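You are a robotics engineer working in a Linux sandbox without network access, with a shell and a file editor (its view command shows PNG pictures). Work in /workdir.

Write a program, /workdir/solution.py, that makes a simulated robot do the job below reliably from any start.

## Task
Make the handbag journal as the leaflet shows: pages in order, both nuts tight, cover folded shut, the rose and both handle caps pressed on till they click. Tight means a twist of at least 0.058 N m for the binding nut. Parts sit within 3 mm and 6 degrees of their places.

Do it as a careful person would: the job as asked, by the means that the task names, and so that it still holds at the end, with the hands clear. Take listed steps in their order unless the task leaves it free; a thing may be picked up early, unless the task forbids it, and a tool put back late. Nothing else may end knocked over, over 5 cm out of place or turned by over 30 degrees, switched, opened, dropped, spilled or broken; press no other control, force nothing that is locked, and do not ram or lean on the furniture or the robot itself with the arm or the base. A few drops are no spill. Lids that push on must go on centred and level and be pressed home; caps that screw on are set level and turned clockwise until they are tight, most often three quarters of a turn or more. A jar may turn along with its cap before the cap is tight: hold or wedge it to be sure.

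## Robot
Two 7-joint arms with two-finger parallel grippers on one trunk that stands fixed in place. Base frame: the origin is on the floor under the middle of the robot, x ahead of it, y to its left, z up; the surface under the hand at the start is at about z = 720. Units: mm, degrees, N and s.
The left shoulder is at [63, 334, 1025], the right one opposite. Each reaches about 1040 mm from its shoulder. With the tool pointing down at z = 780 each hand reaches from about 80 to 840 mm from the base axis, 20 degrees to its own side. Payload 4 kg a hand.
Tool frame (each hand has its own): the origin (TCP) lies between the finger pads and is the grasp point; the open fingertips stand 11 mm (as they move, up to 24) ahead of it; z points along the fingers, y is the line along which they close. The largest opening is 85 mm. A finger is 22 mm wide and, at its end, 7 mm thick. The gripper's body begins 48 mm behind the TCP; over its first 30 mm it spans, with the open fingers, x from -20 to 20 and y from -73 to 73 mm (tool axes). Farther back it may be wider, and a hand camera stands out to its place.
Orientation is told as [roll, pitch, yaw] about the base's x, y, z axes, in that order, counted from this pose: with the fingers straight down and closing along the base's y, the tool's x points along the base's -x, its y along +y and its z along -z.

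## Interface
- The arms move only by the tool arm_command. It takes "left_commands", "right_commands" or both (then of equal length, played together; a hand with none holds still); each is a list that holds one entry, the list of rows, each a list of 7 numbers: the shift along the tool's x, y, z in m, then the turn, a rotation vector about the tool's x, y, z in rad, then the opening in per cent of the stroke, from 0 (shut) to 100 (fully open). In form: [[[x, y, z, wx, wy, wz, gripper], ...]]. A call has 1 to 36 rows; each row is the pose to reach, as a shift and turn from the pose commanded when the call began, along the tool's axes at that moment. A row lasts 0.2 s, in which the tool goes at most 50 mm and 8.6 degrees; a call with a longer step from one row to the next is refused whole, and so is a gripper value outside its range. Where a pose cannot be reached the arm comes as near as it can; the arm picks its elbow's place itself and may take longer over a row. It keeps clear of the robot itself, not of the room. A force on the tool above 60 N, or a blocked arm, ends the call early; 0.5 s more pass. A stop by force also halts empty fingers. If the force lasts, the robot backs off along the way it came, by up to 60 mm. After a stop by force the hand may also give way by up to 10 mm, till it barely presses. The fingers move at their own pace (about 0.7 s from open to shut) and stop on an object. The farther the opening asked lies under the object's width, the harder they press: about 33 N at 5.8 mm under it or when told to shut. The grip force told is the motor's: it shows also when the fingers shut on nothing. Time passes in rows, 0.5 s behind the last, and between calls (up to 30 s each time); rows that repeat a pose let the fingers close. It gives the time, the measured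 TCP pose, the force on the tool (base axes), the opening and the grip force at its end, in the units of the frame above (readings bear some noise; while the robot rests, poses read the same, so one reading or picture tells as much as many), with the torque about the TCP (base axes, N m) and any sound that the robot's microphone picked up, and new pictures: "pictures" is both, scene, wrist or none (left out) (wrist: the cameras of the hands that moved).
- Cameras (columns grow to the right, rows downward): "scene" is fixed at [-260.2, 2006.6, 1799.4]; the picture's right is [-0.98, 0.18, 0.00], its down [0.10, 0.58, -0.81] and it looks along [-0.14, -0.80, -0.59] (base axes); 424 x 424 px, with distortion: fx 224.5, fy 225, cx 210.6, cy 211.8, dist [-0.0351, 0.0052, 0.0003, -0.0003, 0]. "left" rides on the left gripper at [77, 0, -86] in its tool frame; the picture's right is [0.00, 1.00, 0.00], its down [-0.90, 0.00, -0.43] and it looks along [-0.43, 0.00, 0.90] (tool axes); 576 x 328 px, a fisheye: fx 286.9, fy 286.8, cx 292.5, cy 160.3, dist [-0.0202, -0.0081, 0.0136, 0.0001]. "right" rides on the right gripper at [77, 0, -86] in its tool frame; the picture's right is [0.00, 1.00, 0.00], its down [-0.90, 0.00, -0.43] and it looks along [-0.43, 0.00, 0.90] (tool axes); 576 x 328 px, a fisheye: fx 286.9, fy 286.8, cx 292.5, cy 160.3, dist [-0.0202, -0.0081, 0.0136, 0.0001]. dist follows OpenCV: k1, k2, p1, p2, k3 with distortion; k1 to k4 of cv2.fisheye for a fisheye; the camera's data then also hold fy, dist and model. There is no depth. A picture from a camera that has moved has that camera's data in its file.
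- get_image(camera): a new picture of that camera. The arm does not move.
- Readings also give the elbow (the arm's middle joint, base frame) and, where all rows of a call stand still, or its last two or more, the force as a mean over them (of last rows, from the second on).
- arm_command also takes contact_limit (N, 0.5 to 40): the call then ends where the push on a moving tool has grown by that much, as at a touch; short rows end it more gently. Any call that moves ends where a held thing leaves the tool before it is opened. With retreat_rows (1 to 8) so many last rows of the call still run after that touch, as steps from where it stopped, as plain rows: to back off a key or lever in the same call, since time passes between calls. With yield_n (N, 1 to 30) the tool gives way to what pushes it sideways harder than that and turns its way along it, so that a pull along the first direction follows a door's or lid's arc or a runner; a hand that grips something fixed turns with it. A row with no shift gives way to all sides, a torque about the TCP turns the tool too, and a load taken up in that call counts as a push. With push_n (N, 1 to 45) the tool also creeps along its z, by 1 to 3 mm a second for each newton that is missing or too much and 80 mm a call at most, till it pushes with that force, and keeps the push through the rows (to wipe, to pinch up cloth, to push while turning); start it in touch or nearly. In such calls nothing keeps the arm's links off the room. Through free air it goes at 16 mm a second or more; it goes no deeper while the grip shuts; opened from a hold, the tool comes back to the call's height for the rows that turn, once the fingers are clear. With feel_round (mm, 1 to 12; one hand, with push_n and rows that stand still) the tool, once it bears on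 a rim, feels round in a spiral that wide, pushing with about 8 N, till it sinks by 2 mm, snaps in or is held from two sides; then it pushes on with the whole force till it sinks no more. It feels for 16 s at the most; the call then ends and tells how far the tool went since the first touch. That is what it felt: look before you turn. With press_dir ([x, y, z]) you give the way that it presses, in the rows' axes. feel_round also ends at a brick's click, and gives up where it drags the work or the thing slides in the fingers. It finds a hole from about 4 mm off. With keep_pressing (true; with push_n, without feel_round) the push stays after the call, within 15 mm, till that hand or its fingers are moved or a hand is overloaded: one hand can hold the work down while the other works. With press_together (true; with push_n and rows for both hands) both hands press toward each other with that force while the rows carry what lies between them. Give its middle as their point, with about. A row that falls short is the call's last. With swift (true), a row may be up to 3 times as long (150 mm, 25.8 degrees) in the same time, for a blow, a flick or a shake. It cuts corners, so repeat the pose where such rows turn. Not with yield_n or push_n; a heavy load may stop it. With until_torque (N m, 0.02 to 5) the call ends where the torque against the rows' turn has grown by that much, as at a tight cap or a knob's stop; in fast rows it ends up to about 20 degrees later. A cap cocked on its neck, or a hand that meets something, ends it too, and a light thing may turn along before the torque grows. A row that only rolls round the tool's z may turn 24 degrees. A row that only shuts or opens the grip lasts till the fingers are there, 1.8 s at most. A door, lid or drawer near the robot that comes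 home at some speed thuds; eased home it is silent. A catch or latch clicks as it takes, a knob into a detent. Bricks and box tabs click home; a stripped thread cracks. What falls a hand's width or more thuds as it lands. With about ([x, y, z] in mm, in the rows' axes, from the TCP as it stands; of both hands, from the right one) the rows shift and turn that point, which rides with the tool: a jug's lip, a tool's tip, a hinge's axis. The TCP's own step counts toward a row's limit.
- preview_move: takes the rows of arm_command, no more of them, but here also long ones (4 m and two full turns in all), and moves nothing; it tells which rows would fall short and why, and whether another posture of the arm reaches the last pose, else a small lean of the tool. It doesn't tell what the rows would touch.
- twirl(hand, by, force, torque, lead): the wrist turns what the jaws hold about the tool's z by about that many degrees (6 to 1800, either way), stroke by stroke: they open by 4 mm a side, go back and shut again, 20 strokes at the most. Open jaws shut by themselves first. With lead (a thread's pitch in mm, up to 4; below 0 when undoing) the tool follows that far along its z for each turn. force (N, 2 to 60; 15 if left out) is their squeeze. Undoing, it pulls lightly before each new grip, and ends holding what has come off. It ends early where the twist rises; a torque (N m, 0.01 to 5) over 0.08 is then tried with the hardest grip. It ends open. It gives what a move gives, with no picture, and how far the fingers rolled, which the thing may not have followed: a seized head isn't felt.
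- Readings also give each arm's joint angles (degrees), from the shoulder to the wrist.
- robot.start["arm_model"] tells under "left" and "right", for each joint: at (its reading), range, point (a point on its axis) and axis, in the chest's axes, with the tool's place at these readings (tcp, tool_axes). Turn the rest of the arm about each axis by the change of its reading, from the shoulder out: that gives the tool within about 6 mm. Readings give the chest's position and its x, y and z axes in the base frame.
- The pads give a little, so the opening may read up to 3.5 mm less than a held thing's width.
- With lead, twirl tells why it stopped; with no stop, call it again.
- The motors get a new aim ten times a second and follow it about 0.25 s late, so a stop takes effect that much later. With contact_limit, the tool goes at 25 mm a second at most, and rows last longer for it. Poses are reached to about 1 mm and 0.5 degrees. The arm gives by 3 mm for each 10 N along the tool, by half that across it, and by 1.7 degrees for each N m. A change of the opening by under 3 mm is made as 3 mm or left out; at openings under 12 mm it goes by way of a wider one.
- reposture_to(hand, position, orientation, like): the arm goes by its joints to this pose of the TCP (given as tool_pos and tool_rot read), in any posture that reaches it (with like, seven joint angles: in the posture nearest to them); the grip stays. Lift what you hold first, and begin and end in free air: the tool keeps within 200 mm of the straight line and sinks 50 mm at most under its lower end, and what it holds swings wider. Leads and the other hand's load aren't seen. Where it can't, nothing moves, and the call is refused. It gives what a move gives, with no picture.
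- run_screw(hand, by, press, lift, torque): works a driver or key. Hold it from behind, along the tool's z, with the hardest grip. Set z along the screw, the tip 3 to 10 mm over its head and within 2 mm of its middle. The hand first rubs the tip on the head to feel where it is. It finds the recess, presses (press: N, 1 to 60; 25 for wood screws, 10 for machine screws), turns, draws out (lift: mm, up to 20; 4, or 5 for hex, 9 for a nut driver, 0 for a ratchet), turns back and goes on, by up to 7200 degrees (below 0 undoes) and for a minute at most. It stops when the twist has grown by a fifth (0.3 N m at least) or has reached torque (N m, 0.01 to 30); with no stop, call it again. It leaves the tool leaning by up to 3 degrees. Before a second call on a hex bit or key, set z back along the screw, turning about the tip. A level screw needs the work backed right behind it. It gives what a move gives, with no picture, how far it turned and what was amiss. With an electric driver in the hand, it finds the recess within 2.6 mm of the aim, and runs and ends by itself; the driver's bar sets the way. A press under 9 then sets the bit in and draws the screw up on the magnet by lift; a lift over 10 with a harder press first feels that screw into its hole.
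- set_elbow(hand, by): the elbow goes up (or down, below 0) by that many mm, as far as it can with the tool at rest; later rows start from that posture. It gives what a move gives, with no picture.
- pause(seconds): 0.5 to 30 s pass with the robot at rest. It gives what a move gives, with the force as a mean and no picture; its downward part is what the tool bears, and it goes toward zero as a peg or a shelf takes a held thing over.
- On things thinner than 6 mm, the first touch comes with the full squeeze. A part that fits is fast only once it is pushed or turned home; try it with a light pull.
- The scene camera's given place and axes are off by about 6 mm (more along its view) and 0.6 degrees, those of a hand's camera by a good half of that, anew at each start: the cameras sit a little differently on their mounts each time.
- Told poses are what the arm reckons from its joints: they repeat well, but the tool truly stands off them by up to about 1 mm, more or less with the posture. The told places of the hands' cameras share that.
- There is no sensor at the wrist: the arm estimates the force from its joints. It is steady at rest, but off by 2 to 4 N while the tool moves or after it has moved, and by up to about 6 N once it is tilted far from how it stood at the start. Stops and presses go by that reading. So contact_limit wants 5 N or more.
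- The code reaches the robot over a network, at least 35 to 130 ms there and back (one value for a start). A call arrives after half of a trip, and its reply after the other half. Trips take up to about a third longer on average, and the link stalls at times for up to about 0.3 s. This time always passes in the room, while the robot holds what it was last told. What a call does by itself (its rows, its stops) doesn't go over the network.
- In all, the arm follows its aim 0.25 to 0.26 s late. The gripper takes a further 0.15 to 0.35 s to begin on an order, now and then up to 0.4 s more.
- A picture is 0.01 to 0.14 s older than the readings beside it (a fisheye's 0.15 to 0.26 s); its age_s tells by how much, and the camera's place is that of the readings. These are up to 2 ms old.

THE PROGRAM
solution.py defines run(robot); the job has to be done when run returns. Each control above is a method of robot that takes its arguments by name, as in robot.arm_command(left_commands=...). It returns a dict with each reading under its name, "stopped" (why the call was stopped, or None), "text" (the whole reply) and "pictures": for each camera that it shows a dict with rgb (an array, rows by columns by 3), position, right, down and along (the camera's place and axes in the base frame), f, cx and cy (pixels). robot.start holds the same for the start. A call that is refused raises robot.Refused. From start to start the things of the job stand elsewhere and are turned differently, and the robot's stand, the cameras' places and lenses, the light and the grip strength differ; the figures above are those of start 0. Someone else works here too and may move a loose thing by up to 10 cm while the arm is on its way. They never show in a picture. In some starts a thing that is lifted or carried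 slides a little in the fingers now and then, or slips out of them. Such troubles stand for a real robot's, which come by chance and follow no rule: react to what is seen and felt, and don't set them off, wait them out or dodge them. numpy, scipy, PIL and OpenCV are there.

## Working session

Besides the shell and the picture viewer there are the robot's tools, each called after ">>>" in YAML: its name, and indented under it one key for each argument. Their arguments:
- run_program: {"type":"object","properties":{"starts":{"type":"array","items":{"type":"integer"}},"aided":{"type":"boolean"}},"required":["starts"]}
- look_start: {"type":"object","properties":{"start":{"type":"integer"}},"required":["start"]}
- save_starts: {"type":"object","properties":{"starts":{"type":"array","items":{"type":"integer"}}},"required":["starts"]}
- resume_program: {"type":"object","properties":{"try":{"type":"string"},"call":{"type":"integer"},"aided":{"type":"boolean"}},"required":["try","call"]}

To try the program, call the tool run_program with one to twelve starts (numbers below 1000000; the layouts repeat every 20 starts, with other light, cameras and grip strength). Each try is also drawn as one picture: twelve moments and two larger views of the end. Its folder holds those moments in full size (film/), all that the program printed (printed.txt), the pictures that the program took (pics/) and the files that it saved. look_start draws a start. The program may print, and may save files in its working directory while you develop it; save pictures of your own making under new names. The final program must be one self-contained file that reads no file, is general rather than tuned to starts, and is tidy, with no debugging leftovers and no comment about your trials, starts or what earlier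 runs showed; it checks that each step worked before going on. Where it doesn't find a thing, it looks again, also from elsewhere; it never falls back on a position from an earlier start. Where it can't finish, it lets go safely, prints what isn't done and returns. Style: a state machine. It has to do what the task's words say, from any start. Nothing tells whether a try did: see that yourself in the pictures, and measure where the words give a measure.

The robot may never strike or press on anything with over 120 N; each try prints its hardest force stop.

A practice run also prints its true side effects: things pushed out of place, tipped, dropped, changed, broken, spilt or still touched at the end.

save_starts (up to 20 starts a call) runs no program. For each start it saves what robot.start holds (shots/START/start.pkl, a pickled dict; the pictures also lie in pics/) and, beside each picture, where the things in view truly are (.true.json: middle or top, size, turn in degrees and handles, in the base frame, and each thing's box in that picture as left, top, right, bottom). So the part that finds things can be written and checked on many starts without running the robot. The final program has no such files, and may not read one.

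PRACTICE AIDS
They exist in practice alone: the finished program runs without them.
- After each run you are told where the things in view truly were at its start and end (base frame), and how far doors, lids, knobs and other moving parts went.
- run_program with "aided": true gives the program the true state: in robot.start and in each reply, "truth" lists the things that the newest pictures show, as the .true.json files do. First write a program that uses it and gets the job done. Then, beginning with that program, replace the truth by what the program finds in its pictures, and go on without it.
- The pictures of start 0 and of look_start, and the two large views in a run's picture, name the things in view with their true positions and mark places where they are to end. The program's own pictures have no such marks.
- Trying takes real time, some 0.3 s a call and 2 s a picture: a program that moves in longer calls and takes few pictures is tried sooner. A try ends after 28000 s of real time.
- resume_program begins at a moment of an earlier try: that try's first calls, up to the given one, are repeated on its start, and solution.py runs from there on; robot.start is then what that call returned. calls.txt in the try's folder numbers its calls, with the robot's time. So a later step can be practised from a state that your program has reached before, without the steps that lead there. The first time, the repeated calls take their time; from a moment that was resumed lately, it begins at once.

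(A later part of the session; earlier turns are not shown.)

```bash
cd /workdir; cat src/a_geom.py src/b_kit.py src/c_view.py
```

```text
"""Assembles the handbag journal with two arms and their hand cameras.

Units are mm, degrees and N. A pose is a 4 x 4 matrix in the base frame.
"""
import cv2
import numpy as np
from scipy import ndimage
from scipy.optimize import least_squares
from scipy.spatial.transform import Rotation

# ---------------------------------------------------------------- geometry

UP = np.array([0.0, 0.0, 1.0])
TOOL_DOWN = np.diag([-1.0, 1.0, -1.0])


def vec(*values):
    return np.array(values, float)


def norm(v):
    return float(np.linalg.norm(v))


def unit(v):
    return np.asarray(v, float) / (np.linalg.norm(v, axis=-1, keepdims=True) + 1e-12)


def wrap(angle, period=360.0):
    return (angle + period / 2) % period - period / 2


def turn(rotvec):
    return Rotation.from_rotvec(rotvec, degrees=True).as_matrix()


def rotvec_of(matrix):
    return Rotation.from_matrix(matrix[:3, :3]).as_rotvec(degrees=True)


def heading(v):
    return float(np.degrees(np.arctan2(v[1], v[0])))


def toward(angle):
    return vec(np.cos(np.radians(angle)), np.sin(np.radians(angle)), 0)


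def pose(position, rotation=np.eye(3)):
    matrix = np.eye(4)
    matrix[:3, :3], matrix[:3, 3] = rotation, position
    return matrix


def flat(position, yaw=0.0):
    return pose(position, turn(UP * yaw))


def inverse(matrix):
    return np.linalg.inv(matrix)


def apply(matrix, points):
    return np.asarray(points, float) @ matrix[:3, :3].T + matrix[:3, 3]


def moved(matrix, shift):
    return pose(matrix[:3, 3] + shift, matrix[:3, :3])


def raised(matrix, by):
    return moved(matrix, UP * by)


def at_height(matrix, z):
    return raised(matrix, z - matrix[2, 3])


def yaw_of(matrix):
    return heading(matrix[:3, 0])


def tilt_of(matrix):
    return float(np.degrees(np.arccos(np.clip(matrix[2, 2], -1, 1))))


def levelled(matrix):
    return flat(matrix[:3, 3], yaw_of(matrix))


def gap(a, b):
    """Distance and angle between two poses."""
    return norm(a[:3, 3] - b[:3, 3]), norm(rotvec_of(inverse(a) @ b))


def swing(a, b):
    """Rotation vector of the shortest turn from direction a to direction b."""
    axis = np.cross(a, b)
    return unit(axis) * np.degrees(np.arctan2(norm(axis), np.dot(a, b)))


def tool(yaw, lean=(0, 0, 0)):
    """Tool orientation: pointing down, turned by yaw, then leant by a rotation vector."""
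    return turn(lean) @ turn(UP * yaw) @ TOOL_DOWN


def yaw_and_lean(matrix):
    lean = swing(-UP, matrix[:3, 2])
    return yaw_of(turn(-lean) @ matrix[:3, :3] @ TOOL_DOWN), lean


def plane_grid(x0, x1, y0, y1, step, z=0.0):
    x, y = np.meshgrid(np.arange(x0, x1 + step / 2, step), np.arange(y0, y1 + step / 2, step),
                       indexing="ij")
    return np.stack([x, y, np.full(x.shape, float(z))], -1)


def inside(polygon, points):
    """Which points lie within a polygon in the x-y plane."""
    x, y = points[..., 0], points[..., 1]
    result = np.zeros(x.shape, bool)
    for (ax, ay), (bx, by) in zip(polygon, np.roll(polygon, 1, 0)):
        if ay != by:
            result ^= ((ay > y) != (by > y)) & (x < ax + (y - ay) * (bx - ax) / (by - ay))
    return result


def finger_reach(width):
    """How far the fingertips stand ahead of the TCP; the fingers swing as they close."""
    return 24.3 - 57.15 * (1 - np.sqrt(1 - (width / 114.3 - 0.094) ** 2))


# ---------------------------------------------------------------- the kit

TABLE_Z = 720.0
BOARD_THICK = 6.0
BLOCK_SIZE = (231.0, 160.0, 8.0)
CARD = 1.6

# The cover's frame: origin on top of the back panel's middle, x toward the front panel.
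SPINE_HINGE, SPINE_WIDTH, FRONT_LENGTH = 51.0, 26.0, 98.0
STRIP_HINGE, STRIP_WIDTH, FLAP_LENGTH = -51.0, 28.0, 58.0
HALF_OUTLINE = [(175, 50.5), (77, 76.5), (51, 76.5), (-18, 59), (-23.5, 76.5), (-43.5, 76.5),
                (-46, 51), (-79, 50), (-130, 47), (-137, 39)]
COVER_OUTLINE = np.array(HALF_OUTLINE + [(x, -y) for x, y in HALF_OUTLINE[::-1]], float)
FRONT_EYELET, FLAP_EYELET = 149.6, -107.6
CLASP_POST, CLASP_HEIGHT = vec(-22, 0, 0), 35.5
BINDING_POSTS, BINDING_HEIGHT = (vec(39, 35, 0), vec(39, -35, 0)), 22.5
EAR_PINS, PIN_HEIGHT = (vec(-34, 68, 0), vec(-34, -68, 0)), 15.0
SEAT_ON_BLOCK = -17.0

# The print: a lattice of rings and daisies, laid out afresh on each panel (from x, to x, a ring).
PRINT_PITCH = 31.0
PRINT_PANELS = ((-137, -79, (-109.7, 11.15)), (-79, -51, (-51.0, 42.2)), (-51, 51, (-42.0, 46.9)),
                (51, 77, (77.0, 16.6)), (77, 175, (82.9, 47.6)))

# A page's frame: origin on top of its middle, x toward the holes.
PAGE_ORDER = ("kraft", "yellow", "green", "cream", "pink")
PAGE_WIDTH, PAGE_LENGTH, PAGE_THICK = 54.0, 112.0, 3.0
PAGE_HOLES, PAGE_HOLE_RADIUS = (vec(18, 35, 0), vec(18, -35, 0)), 3.1
PAGE_SEAT = 21.0


# ---------------------------------------------------------------- pictures

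class View:
    """One picture of a hand camera, with its fisheye model.

    The correction is the mount's error: a shift and a turn in the camera's axes,
    and the focal length's error in per cent.
    """

    def __init__(self, picture, correction=np.zeros(7), width=85.0):
        self.picture, self.width = picture, width
        self.rgb = np.asarray(picture["rgb"], np.float32)
        left, _, right = np.linalg.svd([picture["right"], picture["down"], picture["along"]])
        self.told = pose(picture["position"], (left @ right).T)
        self.centre = vec(picture["cx"], picture["cy"])
        self.dist = np.asarray(picture["dist"], float)
        self.correct(correction)

    def correct(self, correction):
        self.frame = self.told @ pose(correction[:3], turn(correction[3:6]))
        self.position = self.frame[:3, 3]
        self.focal = vec(self.picture["f"], self.picture["fy"]) * (1 + correction[6] / 100)

    def _stretch(self, angle):
        return np.polyval([*self.dist[::-1], 1.0], angle * angle)

    def pixel(self, points):
        q = (np.asarray(points, float) - self.position) @ self.frame[:3, :3]
        radius = np.hypot(q[..., 0], q[..., 1]) + 1e-9
        angle = np.minimum(np.arctan2(radius, q[..., 2]), 1.5)
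        return q[..., :2] * (angle * self._stretch(angle) / radius)[..., None] * self.focal + self.centre

    def ray(self, pixels):
        m = (np.asarray(pixels, float) - self.centre) / self.focal
        radius = np.linalg.norm(m, axis=-1) + 1e-9
        angle = radius
        for _ in range(5):
            angle = radius / self._stretch(angle)
        q = np.concatenate([m * (np.sin(angle) / radius)[..., None], np.cos(angle)[..., None]], -1)
        return q @ self.frame[:3, :3].T

    def on_plane(self, pixels, point, normal=UP):
        rays = self.ray(pixels)
        return self.position + rays * (np.dot(point - self.position, normal) / (rays @ normal))[..., None]

    def free(self):
        """The pixels that neither the hand's own fingers nor the lens's rim cover."""
        if not hasattr(self, "_free"):
            rows, columns = self.rgb.shape[:2]
            mask = np.zeros((rows, columns), np.uint8)
            cv2.circle(mask, tuple(int(c) for c in self.centre), 305, 1, -1)
            mask[:2], mask[-8:], mask[:, :2], mask[:, -2:] = 0, 0, 0, 0
            grip = self.told @ inverse(CAMERA_MOUNT)
            half, tip = self.width / 2, finger_reach(self.width)
            for side in (1, -1):
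                pad = [(x, side * y, z) for x in (-13, 13) for y, z in
                       ((half - 1.5, tip + 2), (half + 10, tip + 2), (half + 20, tip - 20),
                        (half - 1.5, tip - 42))]
                link = [(x, side * y, z) for x in (-18, 18) for y, z in
                        ((half + 2, tip - 32), (half + 32, tip - 30), (72, -62), (8, -62))]
                for corners in (pad, link):
                    hull = cv2.convexHull(self.pixel(apply(grip, corners)).round().astype(np.int32))
                    cv2.fillConvexPoly(mask, hull, 0)
            self._free = mask
        return self._free

    def sample(self, points, image=None):
        """The colours at a 2-D array of points in space, and which of them are in sight."""
        where = self.pixel(points).astype(np.float32)
        colours = cv2.remap(self.rgb if image is None else image, where[..., 0], where[..., 1],
                            cv2.INTER_CUBIC, borderMode=cv2.BORDER_REPLICATE)
        seen = cv2.remap(self.free(), where[..., 0], where[..., 1], cv2.INTER_NEAREST) > 0
        return np.maximum(colours, 0), seen


CAMERA_MOUNT = pose([77, 0, -86], np.array([[0, 1, 0], [-0.903, 0, -0.43], [-0.43, 0, 0.903]]).T)


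def blur(image, sigma):
    return cv2.GaussianBlur(np.asarray(image, np.float32), (0, 0), sigma)


def redness(colours):
    return (colours[..., 0] - colours[..., 1]) / (colours.sum(-1) + 60)


def vertex(before, peak, after):
    """Offset of a parabola's peak from the middle of three samples."""
    return np.clip(0.5 * (before - after) / (before + after - 2 * peak - 1e-9), -0.6, 0.6)


def adjust(start, errors, sigma):
    """The pose near start that makes errors(pose) least; sigma (shift, turn) holds it near."""
    sigma = np.asarray(sigma, float)
    free = sigma > 0

    def candidate(x):
        step = np.zeros(6)
        step[free] = x
        return pose(start[:3, 3] + step[:3], turn(step[3:]) @ start[:3, :3])

    def residuals(x):
        e = errors(candidate(x)) / 0.5
        return np.concatenate([e / (1 + e * e / 4) ** 0.25, x / sigma[free]])

    return candidate(least_squares(residuals, np.zeros(free.sum()), method="lm", max_nfev=120).x)


ON_LEVEL = (30, 30, 0, 0, 0, 30)
NEAR_LEVEL = (30, 30, 5, 0.3, 0.3, 30)
ANY_WAY = (30, 30, 10, 8, 8, 30)
```

```bash
cd /workdir; cat src/d_cover.py src/e1_edges.py
```

```text
# ---------------------------------------------------------------- finding the cover

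def cover_print(points):
    """How red the cover's inside is at points of its frame."""
    x, y = points[..., 0], points[..., 1]
    result = np.full(x.shape, -0.3, np.float32)
    for x0, x1, (ring_x, ring_y) in PRINT_PANELS:
        i, j = np.round((x - ring_x) / PRINT_PITCH), np.round((y - ring_y) / PRINT_PITCH)
        offset = (x - ring_x - i * PRINT_PITCH) + 1j * (y - ring_y - j * PRINT_PITCH)
        radius, angle = abs(offset), np.angle(offset, deg=True)

        def dots(count, distance, size, phase=0.0):
            return abs(radius * np.exp(1j * np.radians(wrap(angle - phase, 360 / count))) - distance) < size

        ring = (radius < 3.8) | dots(16, 13.3, 1.7)
        daisy = (radius < 6) | dots(8, 7, 2.4) | dots(8, 11.3, 1.6, 22.5)
        result[(x >= x0) & (x < x1) & np.where((i + j) % 2 == 0, ring, daisy)] = 0.7
    for eyelet in (FRONT_EYELET, FLAP_EYELET):
        result[np.hypot(x - eyelet, y) < 8.2] = 0.15
    return result


PRINT_STEP = 0.5
PRINT_GRID = plane_grid(-160, 198, -100, 100, PRINT_STEP)
PRINT = blur(cover_print(PRINT_GRID), 1.4)
PRINT_AREA = ndimage.binary_erosion(inside(COVER_OUTLINE, PRINT_GRID), iterations=2)


def print_marks(view, cover, reach, span=(-137, 175)):
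    """Patches of the print that a picture shows: their places on the cover and their pixels."""
    colours, seen = view.sample(apply(cover, PRINT_GRID))
    red = blur(redness(colours), 1.0)
    half, far = 20, int(reach / PRINT_STEP)
    places, found = [], []
    for i in range(70, red.shape[0] - 65, 24):
        for j in range(68, red.shape[1] - 65, 24):
            patch = np.s_[i - half:i + half + 1, j - half:j + half + 1]
            place = PRINT_GRID[i, j]
            if not (span[0] <= place[0] <= span[1] and PRINT_AREA[patch].all() and seen[patch].all()):
                continue
            window = red[i - half - far:i + half + far + 1, j - half - far:j + half + far + 1]
            score = cv2.matchTemplate(window, PRINT[patch], cv2.TM_CCOEFF_NORMED)
            a, b = np.unravel_index(score.argmax(), score.shape)
            if score[a, b] > 0.72 and 0 < a < 2 * far and 0 < b < 2 * far:
                shift = vec(a + vertex(*score[a - 1:a + 2, b]) - far,
                            b + vertex(*score[a, b - 1:b + 2]) - far, 0)
                places.append(place)
                found.append(place + shift * PRINT_STEP)
    if not places:
        return np.zeros((0, 3)), np.zeros((0, 2))
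    return np.array(places), view.pixel(apply(cover, found))


def fit_cover(views, cover, sigma=NEAR_LEVEL, reaches=(10, 2.5)):
    """The cover's pose from its print, or None where too little of it is found near the guess."""
    for reach in reaches:
        marks = [(view, *print_marks(view, cover, reach)) for view in views]

        def errors(guess):
            return np.concatenate([(view.pixel(apply(guess, places)) - pixels).ravel()
                                   for view, places, pixels in marks])

        if len(errors(cover)) < 24:
            return None
        cover = adjust(cover, errors, sigma)
    good = np.linalg.norm(errors(cover).reshape(-1, 2), axis=1) < 1.6
    return cover if good.sum() >= 12 and good.mean() > 0.5 else None


def calibrate(views, cover, correction):
    """The camera mount's error, from pictures of the cover lying level at a known height."""
    sigma = vec(4, 4, 5, 0.6, 0.6, 0.6, 0.3, 30, 30, 30, 0.2, 0.2)
    start = cover
    x = np.concatenate([correction, np.zeros(5)])

    def cover_at(x):
        return pose(start[:3, 3] + [x[7], x[8], 0], turn([x[10], x[11], x[9]]) @ start[:3, :3])

    for reach in (12, 2.5):
        marks = [(view, *print_marks(view, cover_at(x), reach, (-100, 130))) for view in views]

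        def errors(x):
            for view in views:
                view.correct(x[:7])
            return np.concatenate([(view.pixel(apply(cover_at(x), places)) - pixels).ravel()
                                   for view, places, pixels in marks])

        def residuals(x):
            e = errors(x) / 0.5
            return np.concatenate([0.3 * e / (1 + e * e / 4) ** 0.25, x / sigma])

        if min(len(places) for _, places, _ in marks) < 10:
            return None
        x = least_squares(residuals, x, method="lm", max_nfev=400).x
        error = np.median(abs(errors(x)))
    return (x[:7], cover_at(x)) if error < 0.6 else None


# ---------------------------------------------------------------- edges and pages

def segment(a, b, step=3.0):
    """Points along an edge with their normals, which point to its right."""
    a, b = np.asarray(a, float), np.asarray(b, float)
    points = np.linspace(a, b, max(2, int(norm(b - a) / step)))
    return points, np.tile(unit(np.cross(b - a, UP)), (len(points), 1))


def circle(centre, radius, count=20):
    normals = np.array([toward(360 * k / count) for k in range(count)])
    return centre + radius * normals, normals


def joined(*edges):
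    return tuple(np.concatenate(part) for part in zip(*edges))


def edge_marks(view, points, normals, reach):
    """For points of an outline, the nearest strong step of colour across it.

    Gives which points have one, its pixel, the pixel direction across it and its height.
    """
    offsets = np.arange(-reach - 1, reach + 1.01, 0.2)
    colours, seen = view.sample(points[:, None] + normals[:, None] * offsets[:, None])
    step = np.linalg.norm(ndimage.gaussian_filter1d(colours, 2.0, axis=1, order=1), axis=2) / 0.2
    best = np.argmax((step * np.exp(-0.5 * (offsets / reach) ** 2))[:, 4:-4], axis=1) + 4
    before, peak, after = (step[np.arange(len(step)), best + k] for k in (-1, 0, 1))
    found = points + normals * (offsets[best] + 0.2 * vertex(before, peak, after))[:, None]
    pixels = view.pixel(found)
    along = unit(view.pixel(found + 0.5 * np.cross(normals, UP)) - pixels)
    valid = seen.all(1) & (peak > 5) & (peak >= before) & (peak >= after)
    return valid, pixels, along[:, ::-1] * [1, -1], peak


def fit_edges(views, start, outline, sigma, reaches, shown=None):
    """Fits an outline (points, normals) to the pictures.

    Gives the pose and, for each point of it, 1 if it meets an edge, 0 if not, NaN if hidden.
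    """
    points, normals = outline
    for reach in reaches:
        marks, visible = [], []
        for view in views:
            world = apply(start, points)
            in_sight = view.sample(world[:, None])[1][:, 0]
            if shown is not None:
                in_sight &= shown(view, world, normals @ start[:3, :3].T)
            valid, pixels, across, _ = edge_marks(view, world, normals @ start[:3, :3].T, reach)
            marks.append((view, valid & in_sight, pixels, across))
            visible.append(in_sight)

        def misses(guess):
            return [((view.pixel(apply(guess, points)) - pixels) * across).sum(1)
                    for view, _, pixels, across in marks]

        def errors(guess):
            return np.concatenate([miss[mark[1]] for miss, mark in zip(misses(guess), marks)])

        if len(errors(start)) < 8:
            return start, np.zeros(len(points))
        start = adjust(start, errors, sigma)
    met = np.array([mark[1] & (abs(miss) < 1.2) for miss, mark in zip(misses(start), marks)])
    return start, np.where(np.any(visible, 0), met.any(0), np.nan)


def edge_scores(view, guess, outline, reach, turns, step):
    """How well an outline meets edges at each turn and shift from a guess, within its own plane."""
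    points, normals = outline
    size = step * np.ceil((abs(points[:, :2]).max() * (1.42 if max(turns) > 8 else 1.15) + reach + 3) / step)
    colours, seen = view.sample(apply(guess, plane_grid(-size, size, -size, size, step, points[0, 2])))
    along_x, along_y = np.gradient(blur(colours, 0.8), step, axis=(0, 1))
    slopes = [np.linalg.norm(along_x * c + along_y * s, axis=2)
              for c, s, _ in map(toward, np.arange(0, 180, 15))]
    edges = [np.where(seen, (slopes[k] - slopes[k - 6]) / (slopes[k] + slopes[k - 6] + 6 / step), 0.1)
             for k in range(12)]
    far = int(reach / step)
    scores = np.zeros((len(turns), 2 * far + 1, 2 * far + 1), np.float32)
    for score, angle in zip(scores, turns):
        cells = np.round((points @ turn(UP * angle).T + size) / step).astype(int) - far
        bins = np.round((np.degrees(np.arctan2(normals[:, 1], normals[:, 0])) + angle) / 15).astype(int) % 12
        for (i, j, _), k in zip(cells, bins):
            score += edges[k][i:i + 2 * far + 1, j:j + 2 * far + 1]
    return scores / len(points)


def locate(view, guess, outline, reach, turn_reach=0.0, step=0.5):
    """The pose near a guess at which an outline meets edges best, and its score."""
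    spacing = np.degrees(step / abs(outline[0][:, :2]).max()) * 1.5
    turns = spacing * np.arange(-int(turn_reach / spacing), int(turn_reach / spacing) + 1)
    scores = edge_scores(view, guess, outline, reach, turns, step)
    k, i, j = np.unravel_index(scores.argmax(), scores.shape)
    far = scores.shape[1] // 2
    return guess @ flat(((i - far) * step, (j - far) * step, 0), turns[k]), float(scores.max())


def share(met):
    """The part of the visible points that met an edge."""
    return float(np.nanmean(met)) if np.isfinite(met).sum() >= 6 else 0.0


def rectangle(length, width, corner=5.0, step=3.0):
    x, y = length / 2, width / 2
    return joined(segment((x, corner - y, 0), (x, y - corner, 0), step),
                  segment((x - corner, y, 0), (corner - x, y, 0), step),
                  segment((-x, y - corner, 0), (-x, corner - y, 0), step),
                  segment((corner - x, -y, 0), (x - corner, -y, 0), step))


PAGE_OUTLINE = joined(*(circle(hole, PAGE_HOLE_RADIUS) for hole in PAGE_HOLES),
                      rectangle(PAGE_WIDTH, PAGE_LENGTH))


def fit_page(view, page, sigma, reach=7.0):
    page, _ = locate(view, page, PAGE_OUTLINE, reach, reach)
    page, met = fit_edges([view], page, PAGE_OUTLINE, sigma, (1.2, 0.8, 0.8))
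    return page if share(met[:40]) > 0.35 and share(met[40:]) > 0.55 else None
```

```bash
cd /workdir; cat src/f_arm.py dbg.py dev.py
```

```text
# ---------------------------------------------------------------- the arms

class Trouble(Exception):
    """A step did not go as it should."""


TRAVEL_Z = 815.0
STROKE = 85.0


class Arm:
    """One arm: its measured pose, the pose last commanded, and its camera."""

    def __init__(self, robot, name):
        self.robot, self.name = robot, name
        self.side = 1 if name == "left" else -1
        self.shoulder = (np.array(robot.start["chest position"])
                         + robot.start["arm_model"][name]["point"][1])
        self.correction = np.zeros(7)
        self.adopt(robot.start)
        self.opening = STROKE

    def read(self, reply):
        self.reply = reply
        angles = Rotation.from_euler("xyz", reply[self.name + "_tool_rot"], degrees=True)
        self.pose = pose(reply[self.name + "_tool_pos"], angles.as_matrix() @ TOOL_DOWN)
        self.width = reply[self.name + "_width"]
        self.force = np.array(reply[self.name + "_wrist_force"])

    def adopt(self, reply):
        """Takes the measured pose as the commanded one, after a call that found its own way."""
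        self.read(reply)
        self.aim = self.pose
        wound = self.bearing(self.pose) - 180 - self.side * reply[self.name + "_joint angles"][6]
        self.yaw = wound + wrap(yaw_and_lean(self.pose)[0] - wound)
        return reply

    def bearing(self, target):
        """The direction of the forearm as the leant tool sees it; the last joint turns from there."""
        reach = apply(target, (0, 0, -310)) - self.shoulder
        bend = np.arccos(np.clip((norm(reach) ** 2 + 314 ** 2 - 421 ** 2) / (628 * norm(reach)), -1, 1))
        slope = min(bend - np.arcsin(unit(reach)[2]), 1.2)
        forearm = toward(heading(reach)) * np.cos(slope) - UP * np.sin(slope)
        return heading(turn(-yaw_and_lean(target)[1]) @ forearm)

    def view(self):
        return View(self.reply["pictures"][self.name], self.correction, self.width)

    def strain(self, target):
        """By how many mm the wrist would be outside its comfortable distance from the shoulder."""
        distance = norm(apply(target, (0, 0, -310)) - self.shoulder)
        return max(0.0, distance - 712, 275 - distance)

    def eased(self, target):
        """The pose, leant about its TCP as little as brings it into comfortable reach."""
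        axis = unit(np.cross(UP, target[:3, 3] - self.shoulder))
        leant = [pose(target[:3, 3], turn(axis * angle) @ target[:3, :3])
                 for angle in sorted(range(-45, 46), key=abs)]
        return min(leant, key=self.strain)

    def winding(self, *targets):
        """The yaw of the first target, in the turn that leaves the wrist most room for them all."""
        yaws = np.unwrap([yaw_and_lean(target)[0] for target in targets], period=360)
        offsets = [yaw - self.bearing(target) for yaw, target in zip(yaws, targets)]
        middle = (min(offsets) + max(offsets)) / 2
        near = middle + 360 * round((self.yaw - yaws[0]) / 360)
        if abs(near + 180) + (max(offsets) - min(offsets)) / 2 < 175:
            return yaws[0] + near - middle
        return yaws[0] + wrap(middle + 180) - 180 - middle

    def move(self, *targets, opening=None, step=45.0, yaw=None, rest=0, loaded=False, **options):
        """Goes through the targets in straight lines; gives why it stopped early, or None.

        yaw names the last target's yaw in full turns; loaded says the tool ends pressing on something.
        """
        if opening is not None:
            self.opening = float(np.clip(opening, 0, STROKE))
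        rows = []
        position, (_, lean), angle = self.aim[:3, 3], yaw_and_lean(self.aim), self.yaw
        for target in targets:
            new_angle, new_lean = yaw_and_lean(target)
            near = angle if yaw is None or target is not targets[-1] else yaw
            new_angle = near + wrap(new_angle - near)
            count = int(np.ceil(max(norm(target[:3, 3] - position) / step, 1,
                                    np.hypot(new_angle - angle, 1.3 * norm(new_lean - lean)) / 7.5)))
            for k in np.arange(1, count + 1) / count:
                row_angle = angle + k * (new_angle - angle)
                rows.append((pose(position + k * (target[:3, 3] - position),
                                  tool(row_angle, lean + k * (new_lean - lean))), row_angle))
            position, lean, angle = target[:3, 3], new_lean, new_angle
        rows += (rows[-1:] or [(self.aim, self.yaw)]) * max(rest, 0 if rows else 1)
        while rows:
            batch, rows = rows[:36], rows[36:]
            steps = [inverse(self.aim) @ row for row, _ in batch]
            commands = [[*map(float, s[:3, 3] / 1000), *map(float, np.radians(rotvec_of(s))),
                         self.opening / STROKE * 100] for s in steps]
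            extra = {k: v for k, v in options.items() if not (rows and k == "pictures")}
            reply = self.robot.arm_command(**{self.name + "_commands": [commands]}, **extra)
            self.read(reply)
            self.aim, self.yaw = batch[-1]
            stopped = reply["stopped"] or ("out of reach" if "out of reach" in reply["text"] else None)
            if stopped:
                self.adopt(reply)
                return stopped
            distance, angle = gap(self.aim, self.pose)
            if not loaded and (distance > 2 or angle > 1):
                self.adopt(reply)
        return None

    def go(self, *targets, **options):
        """A move that must get there."""
        stopped = self.move(*targets, **options)
        if stopped:
            raise Trouble(f"the {self.name} arm stopped: {stopped}")

    def settle(self, target, tolerance=0.3, **options):
        """Goes to a pose and takes out what the motors leave over."""
        self.go(target, rest=1, **options)
        for _ in range(3):
            distance, angle = gap(self.pose, target)
            if distance < tolerance and angle < 0.5:
                break
            self.aim = self.pose
            self.go(target, rest=1)
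        self.aim = target

    def travel(self, target, *later, height=TRAVEL_Z, **options):
        """Goes up, across and down to a pose, with the wrist turned to suit the later poses too."""
        height = max(height, min(self.aim[2, 3], target[2, 3]))
        way = [at_height(self.aim, height)] if self.aim[2, 3] < height - 1 else []
        above = at_height(target, max(height, target[2, 3]))
        self.go(*way, above, yaw=self.winding(target, *later),
                **(options if target[2, 3] >= height else {"opening": options.get("opening")}))
        if target[2, 3] < height:
            self.go(target, step=25, **options)

    def shoot(self, target=None, *later):
        """A picture from a pose, taken once the arm has come to rest."""
        if target is None:
            self.go(rest=1, pictures="wrist")
        else:
            self.travel(target, *later, rest=3, pictures="wrist")
        return self.view()

    def grip(self, opening, **options):
        self.move(opening=opening, rest=1, **options)

    def touch(self, target, limit=6.0):
        """Moves gently toward a pose; tells whether something was met on the way."""
        stopped = self.move(target, step=2.0, contact_limit=limit)
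        if stopped == "out of reach":
            raise Trouble(f"the {self.name} arm cannot reach that far")
        return stopped is not None

    def tip_z(self):
        return apply(self.pose, (0, 0, finger_reach(self.width)))[2]

    def park(self):
        if self.side * self.aim[1, 3] < 480:
            self.travel(pose((400, 520 * self.side, 900), tool(self.yaw)), height=860, opening=STROKE)



import time
T0=time.time()
np.set_printoptions(suppress=True,linewidth=200,precision=2)
def P(m): return None if m is None else (m[:3,3].round(2).tolist(),round(yaw_of(m),2),round(tilt_of(m),2))
def extra(r): return '|'.join(l for l in r['text'].split('\n') if not l.startswith(('left_','right_','time_s','chest','left joints','right joints')))
def show(a,tag=''):
    r=a.reply
    print(tag,a.name[0],r['time_s'],'real',int(time.time()-T0),a.pose[:3,3],r[a.name+'_tool_rot'],'w',a.width,'gf',r[a.name+'_gripper_force'],'F',a.force,'T',r[a.name+'_wrist_torque'],extra(r)[:260])
def truth(r,*names):
    out=[t for t in r.get('truth',[]) if any(n in t['name'] for n in names)]
    return out
def ptruth(r,*names):
    print('   T:','; '.join(f"{t['name'].replace('journal cover','c')} {[int(x) for x in t['centre']]} {t.get('yaw','')} {t.get('tilt','')} {t.get('now','')}" for t in truth(r,*names)))
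def resumed(robot):
    if 'arm_model' not in robot.start:
        robot.start['arm_model']={n:{'point':[[0,0,0],[63,s*334,0]]} for n,s in(('left',1),('right',-1))}
    L,R=Arm(robot,'left'),Arm(robot,'right')
    L.correction=vec(0.006,0.4,1.772,0.064,-0.206,-0.041,0); R.correction=vec(-0.838,0.81,-5.277,-0.289,0.517,-0.01,-0.02)
    for a in (L,R):
        a.opening=min(85,a.width)
    return L,R
def angles(a):
    r=a.robot.get_image(camera='scene'); T={t['name']:t for t in truth(a.reply,'cover','rose')+truth(r,'cover','rose')}
    print('   A:','; '.join(f"{n.replace('journal cover','c')} {t.get('now',(t['centre'],t.get('yaw'),t.get('tilt')))}" for n,t in T.items()))
import glob,json,time,sys
exec(''.join(open(f).read() for f in sorted(glob.glob('/workdir/src/[a-e]*.py'))))
np.set_printoptions(suppress=True,linewidth=200,precision=2)
def load(f,corr=np.zeros(7),width=85.):
    d=json.load(open(f[:-4]+'.json')); d['rgb']=cv2.imread(f)[...,::-1].copy(); return View(d,corr,width)
def save(ims,cols=1,out='view/a.png',scale=1):
    ims=[np.clip(np.dstack([i]*3) if i.ndim==2 else i,0,255).astype(np.uint8) for i in ims]
    if scale!=1: ims=[cv2.resize(i,None,fx=scale,fy=scale,interpolation=cv2.INTER_CUBIC if scale>1 else cv2.INTER_AREA) for i in ims]
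    h=max(i.shape[0] for i in ims); w=max(i.shape[1] for i in ims)
    M=np.zeros(((len(ims)+cols-1)//cols*h,cols*w,3),np.uint8)
    for k,i in enumerate(ims): M[k//cols*h:k//cols*h+i.shape[0],k%cols*w:k%cols*w+i.shape[1]]=i
    cv2.imwrite(out,M[...,::-1])
def P(m): return None if m is None else (m[:3,3].round(2).tolist(),round(yaw_of(m),2),round(tilt_of(m),2))
def overlay(v,*sets,scale=3,crop=None):
    im=cv2.resize(np.clip(v.rgb,0,255).astype(np.uint8),None,fx=scale,fy=scale,interpolation=cv2.INTER_CUBIC)
    for pts,col in zip(sets,((255,0,0),(0,0,255),(0,200,0),(255,0,255),(0,255,255))):
        for q in v.pixel(np.asarray(pts).reshape(-1,3)): cv2.circle(im,tuple(int(round(x)) for x in (q+.5)*scale-.5),1,col,-1)
    if crop is not None: im=im[crop[1]*scale:crop[3]*scale,crop[0]*scale:crop[2]*scale]
    return im
def pics(run,hand): return sorted(glob.glob(f'runs/{run}/pics/*{hand}.png'))
def toolpose(v): return v.told@inverse(CAMERA_MOUNT)
```

```bash
cd /workdir; for f in e1.py e2.py e3.py e4.py e5.py e6.py e7.py; do echo "#### $f"; cat $f; done
```

```text
#### e1.py
def calib(a,cover):
    c=apply(cover,(10,0,0)); V=[]
    y0=-20 if a.name=='right' else -60
    for d,yaw in (((0,0,170),y0),((0,70,85),y0),((0,-70,85),y0),((0,0,85),y0-80),((0,0,85),y0-160),((-30,30,75),y0-160)):
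        V.append(a.shoot(pose(c+d,tool(yaw))))
    a.correction,cover=calibrate(V,cover,a.correction); print(a.name,a.correction.round(3).tolist(),P(cover),a.reply[a.name+'_joint angles'])
    return cover
def run(robot):
    L,R=Arm(robot,'left'),Arm(robot,'right')
    R.park()
    calib(L,flat([512,49,735.6],90))
    for p in ((339,335),(590,316),(308,392)):
        for h in (70,25):
            L.shoot(pose((*p,734+h),tool(0 if p[0]>400 else -180)))
    L.park()
    cover=calib(R,flat([512,49,735.6],90))
    for p in ((263,-363),(294,-292),(492,-233)):
        for h in (90,30):
            R.shoot(R.eased(pose((*p,734+h),tool(-180))))
    R.park()
    a=L
    G=pose((0,40,finger_reach(54)-5),tool(90))
    for n,y in enumerate((70,-115,255,-22,163)):
        page=flat([347,y,737],90)
        v=a.shoot(raised(page@G,40)); page=fit_page(v,page,NEAR_LEVEL); print('page',P(page))
        page=levelled(at_height(page,737))
        a.go(raised(page@G,12),opening=66); a.settle(raised(page@G,9)); a.touch(page@G)
        a.grip(52,pictures='wrist')
        held=inverse(a.pose)@page
        print('gripped',P(fit_page(a.view(),page,(10,10,2,2,2,5))))
        seat=cover@flat((PAGE_SEAT,0,3*n+3))
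        a.go(raised(a.aim,20),step=10)
        hover=at_height(seat,735.6+22.5+3+5)
        a.travel(hover@inverse(held),height=800); v=a.shoot()
        c=fit_cover([v],cover); p=fit_page(v,a.pose@held,(10,10,2,2,2,5)); print('cover',P(c),'page',P(p),'exp',P(a.pose@held))
        held=inverse(a.pose)@p
        seat=levelled(c)@flat((PAGE_SEAT,0,3*n+3))
        tgt=at_height(seat,735.6+22.5+3+1.5)@inverse(held)
        a.settle(tgt)
        print('  touched',a.touch(raised(seat,3)@inverse(held)),a.pose[:3,3]-(raised(seat,3)@inverse(held))[:3,3])
        a.grip(62); a.go(raised(a.aim,50),step=15,rest=2,pictures='wrist'); a.grip(85)
    print('cover',P(c))
#### e2.py
def run(robot):
    L,R=resumed(robot); a=L
    cover=flat((512.7,48.3,735.6),90)
    nut=flat((339.7,334.5,726))
    G=pose((0,0,24.3+1.5),tool(-180))
    a.travel(raised(nut@G,14),opening=32); a.settle(raised(nut@G,10)); a.touch(nut@G); a.grip(11,pictures='wrist'); show(a,'grip')
    held=inverse(a.pose)@nut
    post=apply(cover,BINDING_POSTS[0]+UP*BINDING_HEIGHT)
    a.travel(flat(post+UP*6,130)@inverse(held),height=790); a.settle(flat(post+UP*2,130)@inverse(held)); a.shoot(); show(a,'over')
    print('touch',a.touch(flat(post-UP*10,130)@inverse(held)),'nut bottom over cover',apply(a.pose@held,(0,0,0))-cover[:3,3]); show(a)
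    a.shoot()
    for k in range(7):
        s=a.move(a.aim@flat((0,0,0),45),push_n=6,until_torque=0.08,loaded=True); show(a,f'turn {k} {s}')
        a.adopt(a.reply)
        if s: break
    a.shoot(); ptruth(a.reply,'nut','cover ')
#### e3.py
def run(robot):
    L,R=resumed(robot); a=L
    for t in (0.06,0.075,0.09,0.11,0.14,0.18,0.24,0.32):
        r=robot.twirl(hand='left',by=90,force=15,lead=0.8,torque=t); a.adopt(r); print(t,r['time_s'],a.yaw,extra(r))
        r=robot.get_image(camera='left'); print([(t['centre'],t['yaw']) for t in truth(r,'nut','page')][-3:-1])
        if 'crack' in a.reply['text']: break
#### e4.py
def corner(cover,side,u,z,width,outer=False,v=0.0,lean=50):
    return cover@pose((u,v,z),tool(-90,(0,side*lean,0)))@pose((0,-side*(width/2+7*outer),-finger_reach(width)))
def arc(centre,side,r,a): return centre[0]+side*r*np.cos(np.radians(a)),centre[1]+r*np.sin(np.radians(a))
def run(robot):
    L,R=resumed(robot)
    cl,cr=flat((512.7,48.3,735.6),90),flat((512.1,46.8,735.6),90)
    L.travel(corner(cl,1,185,30,85),opening=85); show(L,'L ready'); print(L.yaw,L.reply['left_joint angles'])
    R.travel(corner(cr,-1,-44,15,0,True,v=25),opening=0); print(R.yaw,R.reply['right_joint angles'])
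    print(R.touch(corner(cr,-1,-44,-3,0,True,v=25))); R.go(raised(R.aim,-1.5),loaded=True); show(R,'hold')
    L.go(corner(cl,1,185,10,85),step=15); L.settle(corner(cl,1,185,-3.1,85),step=5); L.go(corner(cl,1,172,-3.1,85),step=3)
    A,B=(51,-.8),(51,25.2)
    L.go(*[corner(cl,1,*arc(A,1,r,a),85) for r,a in ((119,0),(116,2),(112,5),(108,10),(104,15),(100,20),(98,25),(96,30),(94,40),(92,50),(90,60),(88,70),(86,80),(84,90))],rest=2,pictures='wrist'); show(L,'90'); angles(L)
    L.go(*[corner(cl,1,*arc(B,1,r,a),85) for r,a in ((54,100),(48,110),(42,120))],rest=2,pictures='wrist'); show(L,'120'); angles(L)
    R.go(raised(R.aim,12),step=5); R.go(corner(cr,-1,-75,12,0,True,v=25)); print(R.touch(corner(cr,-1,-75,-3,0,True,v=25))); R.go(raised(R.aim,-1.5),loaded=True)
    for w in (60,35,12,0):
        L.go(corner(cl,1,*arc(B,1,34,135),w,True),opening=w,step=4,rest=2)
    L.shoot(); show(L,'shut'); angles(L)
    L.go(*[corner(cl,1,*arc(B,1,r,a),0,True) for r,a in ((35,142),(36,150),(37,157),(38,162))],step=3,rest=2,pictures='wrist'); show(L,'162'); angles(L)
    L.go(corner(cl,1,*arc(B,1,35,168),0,True),step=1,rest=2,pictures='wrist'); show(L,'168'); angles(L)
    print(L.touch(corner(cl,1,*arc(B,1,35,182),0,True))); L.shoot(); show(L,'down'); angles(L)
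    print('corner',apply(inverse(cl)@L.pose,(0,7,finger_reach(0))))
#### e5.py
def corner(cover,side,u,z,width,outer=False,v=0.0,lean=50):
    return cover@pose((u,v,z),tool(-90,(0,side*lean,0)))@pose((0,-side*(width/2+7*outer),-finger_reach(width)))
def spot(side,s,t,d):
    w=26 if side>0 else 28
    p=vec(51,-.8,0)+w*toward(s)+d*toward(t)+.8*toward(t-90)
    return side*p[0],p[1]
def run(robot):
    L,R=resumed(robot); L.opening=85; R.opening=0
    cl,cr=flat((512.7,48.3,735.6),90),flat((512.1,46.8,735.6),90)
    L.go(*[corner(cl,1,*spot(1,101,t,d),85,t>130) for t,d in ((120,38),(130,32),(140,28),(150,26))],step=8,rest=2,pictures='wrist'); show(L,'150'); angles(L)
    for w in (60,35,12,0):
        print(L.move(corner(cl,1,*spot(1,101,148,26),w,True),opening=w,step=3,rest=1))
    L.shoot(); show(L,'shut'); angles(L)
    L.go(corner(cl,1,*spot(1,101,163,26),0,True),step=2,rest=2,pictures='wrist'); show(L,'163'); angles(L)
    L.go(corner(cl,1,*spot(1,89,166,26),0,True),step=1.5,rest=2,pictures='wrist'); show(L,'back'); angles(L)
    print(L.touch(raised(corner(cl,1,*spot(1,89,180,26),0,True),-5))); L.shoot(); show(L,'down'); angles(L)
    print('corner',apply(inverse(cl)@L.pose,(0,7,finger_reach(0))))
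    L.go(raised(L.aim,-1),loaded=True)
    L.go(moved(L.aim,(0,3,0)),step=1,loaded=True,rest=2,pictures='wrist'); show(L,'drag'); angles(L)
    print('corner',apply(inverse(cl)@L.pose,(0,7,finger_reach(0))))
#### e6.py
def corner(cover,side,u,z,width,outer=False,v=0.0,lean=50):
    return cover@pose((u,v,z),tool(-90,(0,side*lean,0)))@pose((0,-side*(width/2+4*outer),-finger_reach(width)))
def spot(side,s,t,d):
    w=26 if side>0 else 28
    p=vec(51,-.8,0)+w*toward(s)+d*toward(t)+.8*toward(t-90)
    return side*p[0],p[1]
def run(robot):
    L,R=resumed(robot); L.opening=0; R.opening=0
    cl,cr=flat((512.7,48.3,735.6),90),flat((512.1,46.8,735.6),90)
    V=30; W=56
    def C(u,z,w,outer=False,lean=48): return corner(cr,-1,u,z,w,outer,V,lean)
    R.go(raised(R.aim,25),step=8); R.go(C(-146,25,W),opening=W); R.go(C(-146,6,W),step=10); R.settle(C(-146,-2.6,W),step=4); show(R,'low'); R.go(C(-134,-2.8,W),C(-131,-2.3,W),C(-128,0,W),C(-125,4,W),step=2,rest=2,pictures='wrist'); angles(R)
    R.go(*[C(*spot(-1,s,t,d),W) for s,t,d in ((8,9,42),(16,18,39),(28,31,36),(42,46,33),(56,62,31),(70,77,30),(84,92,29))],step=10,rest=2,pictures='wrist'); show(R,'90'); angles(R)
    print(R.move(*[C(*spot(-1,s,t,d),W,t>135) for s,t,d in ((95,107,27),(97,120,25),(97,135,24),(97,150,22))],step=5,rest=2,pictures='wrist')); show(R,'150'); angles(R)
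    for w in (35,12,0):
        print(R.move(C(*spot(-1,97,148,22),w,True),opening=w,step=3,rest=1))
    R.shoot(); angles(R)
    print(R.touch(raised(C(*spot(-1,92,180,21),0,True),-4))); R.shoot(); show(R,'down'); angles(R)
    p=apply(inverse(cr)@R.pose,(0,-4,finger_reach(0))); print('corner',p)
    R.go(C(p[0],p[2]-.5,0,True,60),loaded=True,rest=2,pictures='wrist'); show(R,'lean'); angles(R)
    L.go(moved(L.aim,(0,15,15)),step=3,rest=3,pictures='wrist'); angles(L)
    L.go(moved(L.aim,(0,60,40)))
    rose=flat((308.7,391.5,726)); G=L.eased(pose((308.7,391.5,726+24+2.5),tool(-180))); print(yaw_and_lean(G))
    L.travel(raised(G,18),opening=42); L.settle(raised(G,14)); L.touch(G); L.grip(0,pictures='wrist'); show(L,'rose')
    held=inverse(L.pose)@rose
    L.go(raised(L.aim,30),step=10)
    top=apply(cl,CLASP_POST+UP*CLASP_HEIGHT)
    over=flat(top+UP*6,90)@inverse(held)
    L.travel(raised(over,25),height=840); show(L,'above'); L.settle(over,step=8); L.shoot(); show(L,'over')
    print(L.touch(raised(over,-18))); print('rose foot',apply(inverse(cl)@L.pose@held,(0,0,0))); show(L,'touch')
    for f in (15,22,30,38,45):
        s=L.move(push_n=f,press_dir=list(-UP@L.aim[:3,:3]),rest=8,loaded=True); show(L,f'press {f}'); print('rose foot',apply(inverse(cl)@L.pose@held,(0,0,0)))
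        if s or 'click' in L.reply['text']: break
    L.adopt(L.reply)
    L.shoot(); angles(L)
    L.grip(40); L.go(raised(L.aim,50),step=10); R.go(moved(R.aim,(0,-30,30)),step=5); L.shoot(); angles(L)
#### e7.py
import json
def vantage(point,h,yaw):
    return pose(point+UP*(h-86)+toward(yaw)*(77-0.2*h),tool(yaw))
def run(robot):
    L,R=Arm(robot,'left'),Arm(robot,'right')
    T={}; tags=[]
    def note(r):
        for t in r.get('truth',[]): T[(t['name'],tuple(t['centre']))]={k:v for k,v in t.items() if k!='box'}
    def snap(a,tag,p):
        try:
            a.shoot(a.eased(p)); note(a.reply); tags.append((a.name,tag))
        except Trouble as e: print(tag,e,P(p))
    def named(n): return [t for t in T.values() if t['name']==n]
    note(robot.start); R.park()
    for y in (330,60,-150): snap(L,'high',vantage(vec(450,y,726),370,0))
    b=vec(*named('pressing block')[0]['centre']); b[2]=726
    snap(L,'cover',vantage(vec(*named('journal cover')[0]['centre'][:2],735),230,0))
    for t in sorted(named('board page'),key=lambda t:t['centre'][1])[::2]: snap(L,'page',vantage(vec(*t['centre']),170,-180))
    for dx,dy,yaw in ((-150,300,-180),(-10,300,-180)): snap(L,'sweep',vantage(b+(dx,dy,0),230,yaw))
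    for t in named('binding nut')+named('rose button'):
        c=vec(*t['centre']); yaw=-180 if c[0]<b[0] else -90
        snap(L,t['name'],pose(c+UP*75+toward(yaw)*65,tool(yaw))); snap(L,t['name'],pose(c+UP*32,tool(yaw)))
    L.park()
    for dx,dy,yaw in ((-170,-320,-180),(-30,-320,-180)): snap(R,'sweep',vantage(b+(dx,dy,0),230,yaw))
    for t in named('handle cap'):
        c=vec(*t['centre']); yaw=-180
        snap(R,t['name'],pose(c+UP*75+toward(yaw)*65,tool(yaw))); snap(R,t['name'],pose(c+UP*32,tool(yaw)))
        if t['tilt']>20:
            for yaw in (-90,-270,-340): snap(R,'tipped',pose(c+UP*32,tool(yaw)))
    c=vec(*named('bead handle')[0]['centre'])
    for yaw in (-90,-270): snap(R,'handle',vantage(c,190,yaw))
    json.dump({'truth':list(T.values()),'tags':tags},open('data.json','w'))
    print('real',int(T0)%10000,int(time.time()-T0))
```

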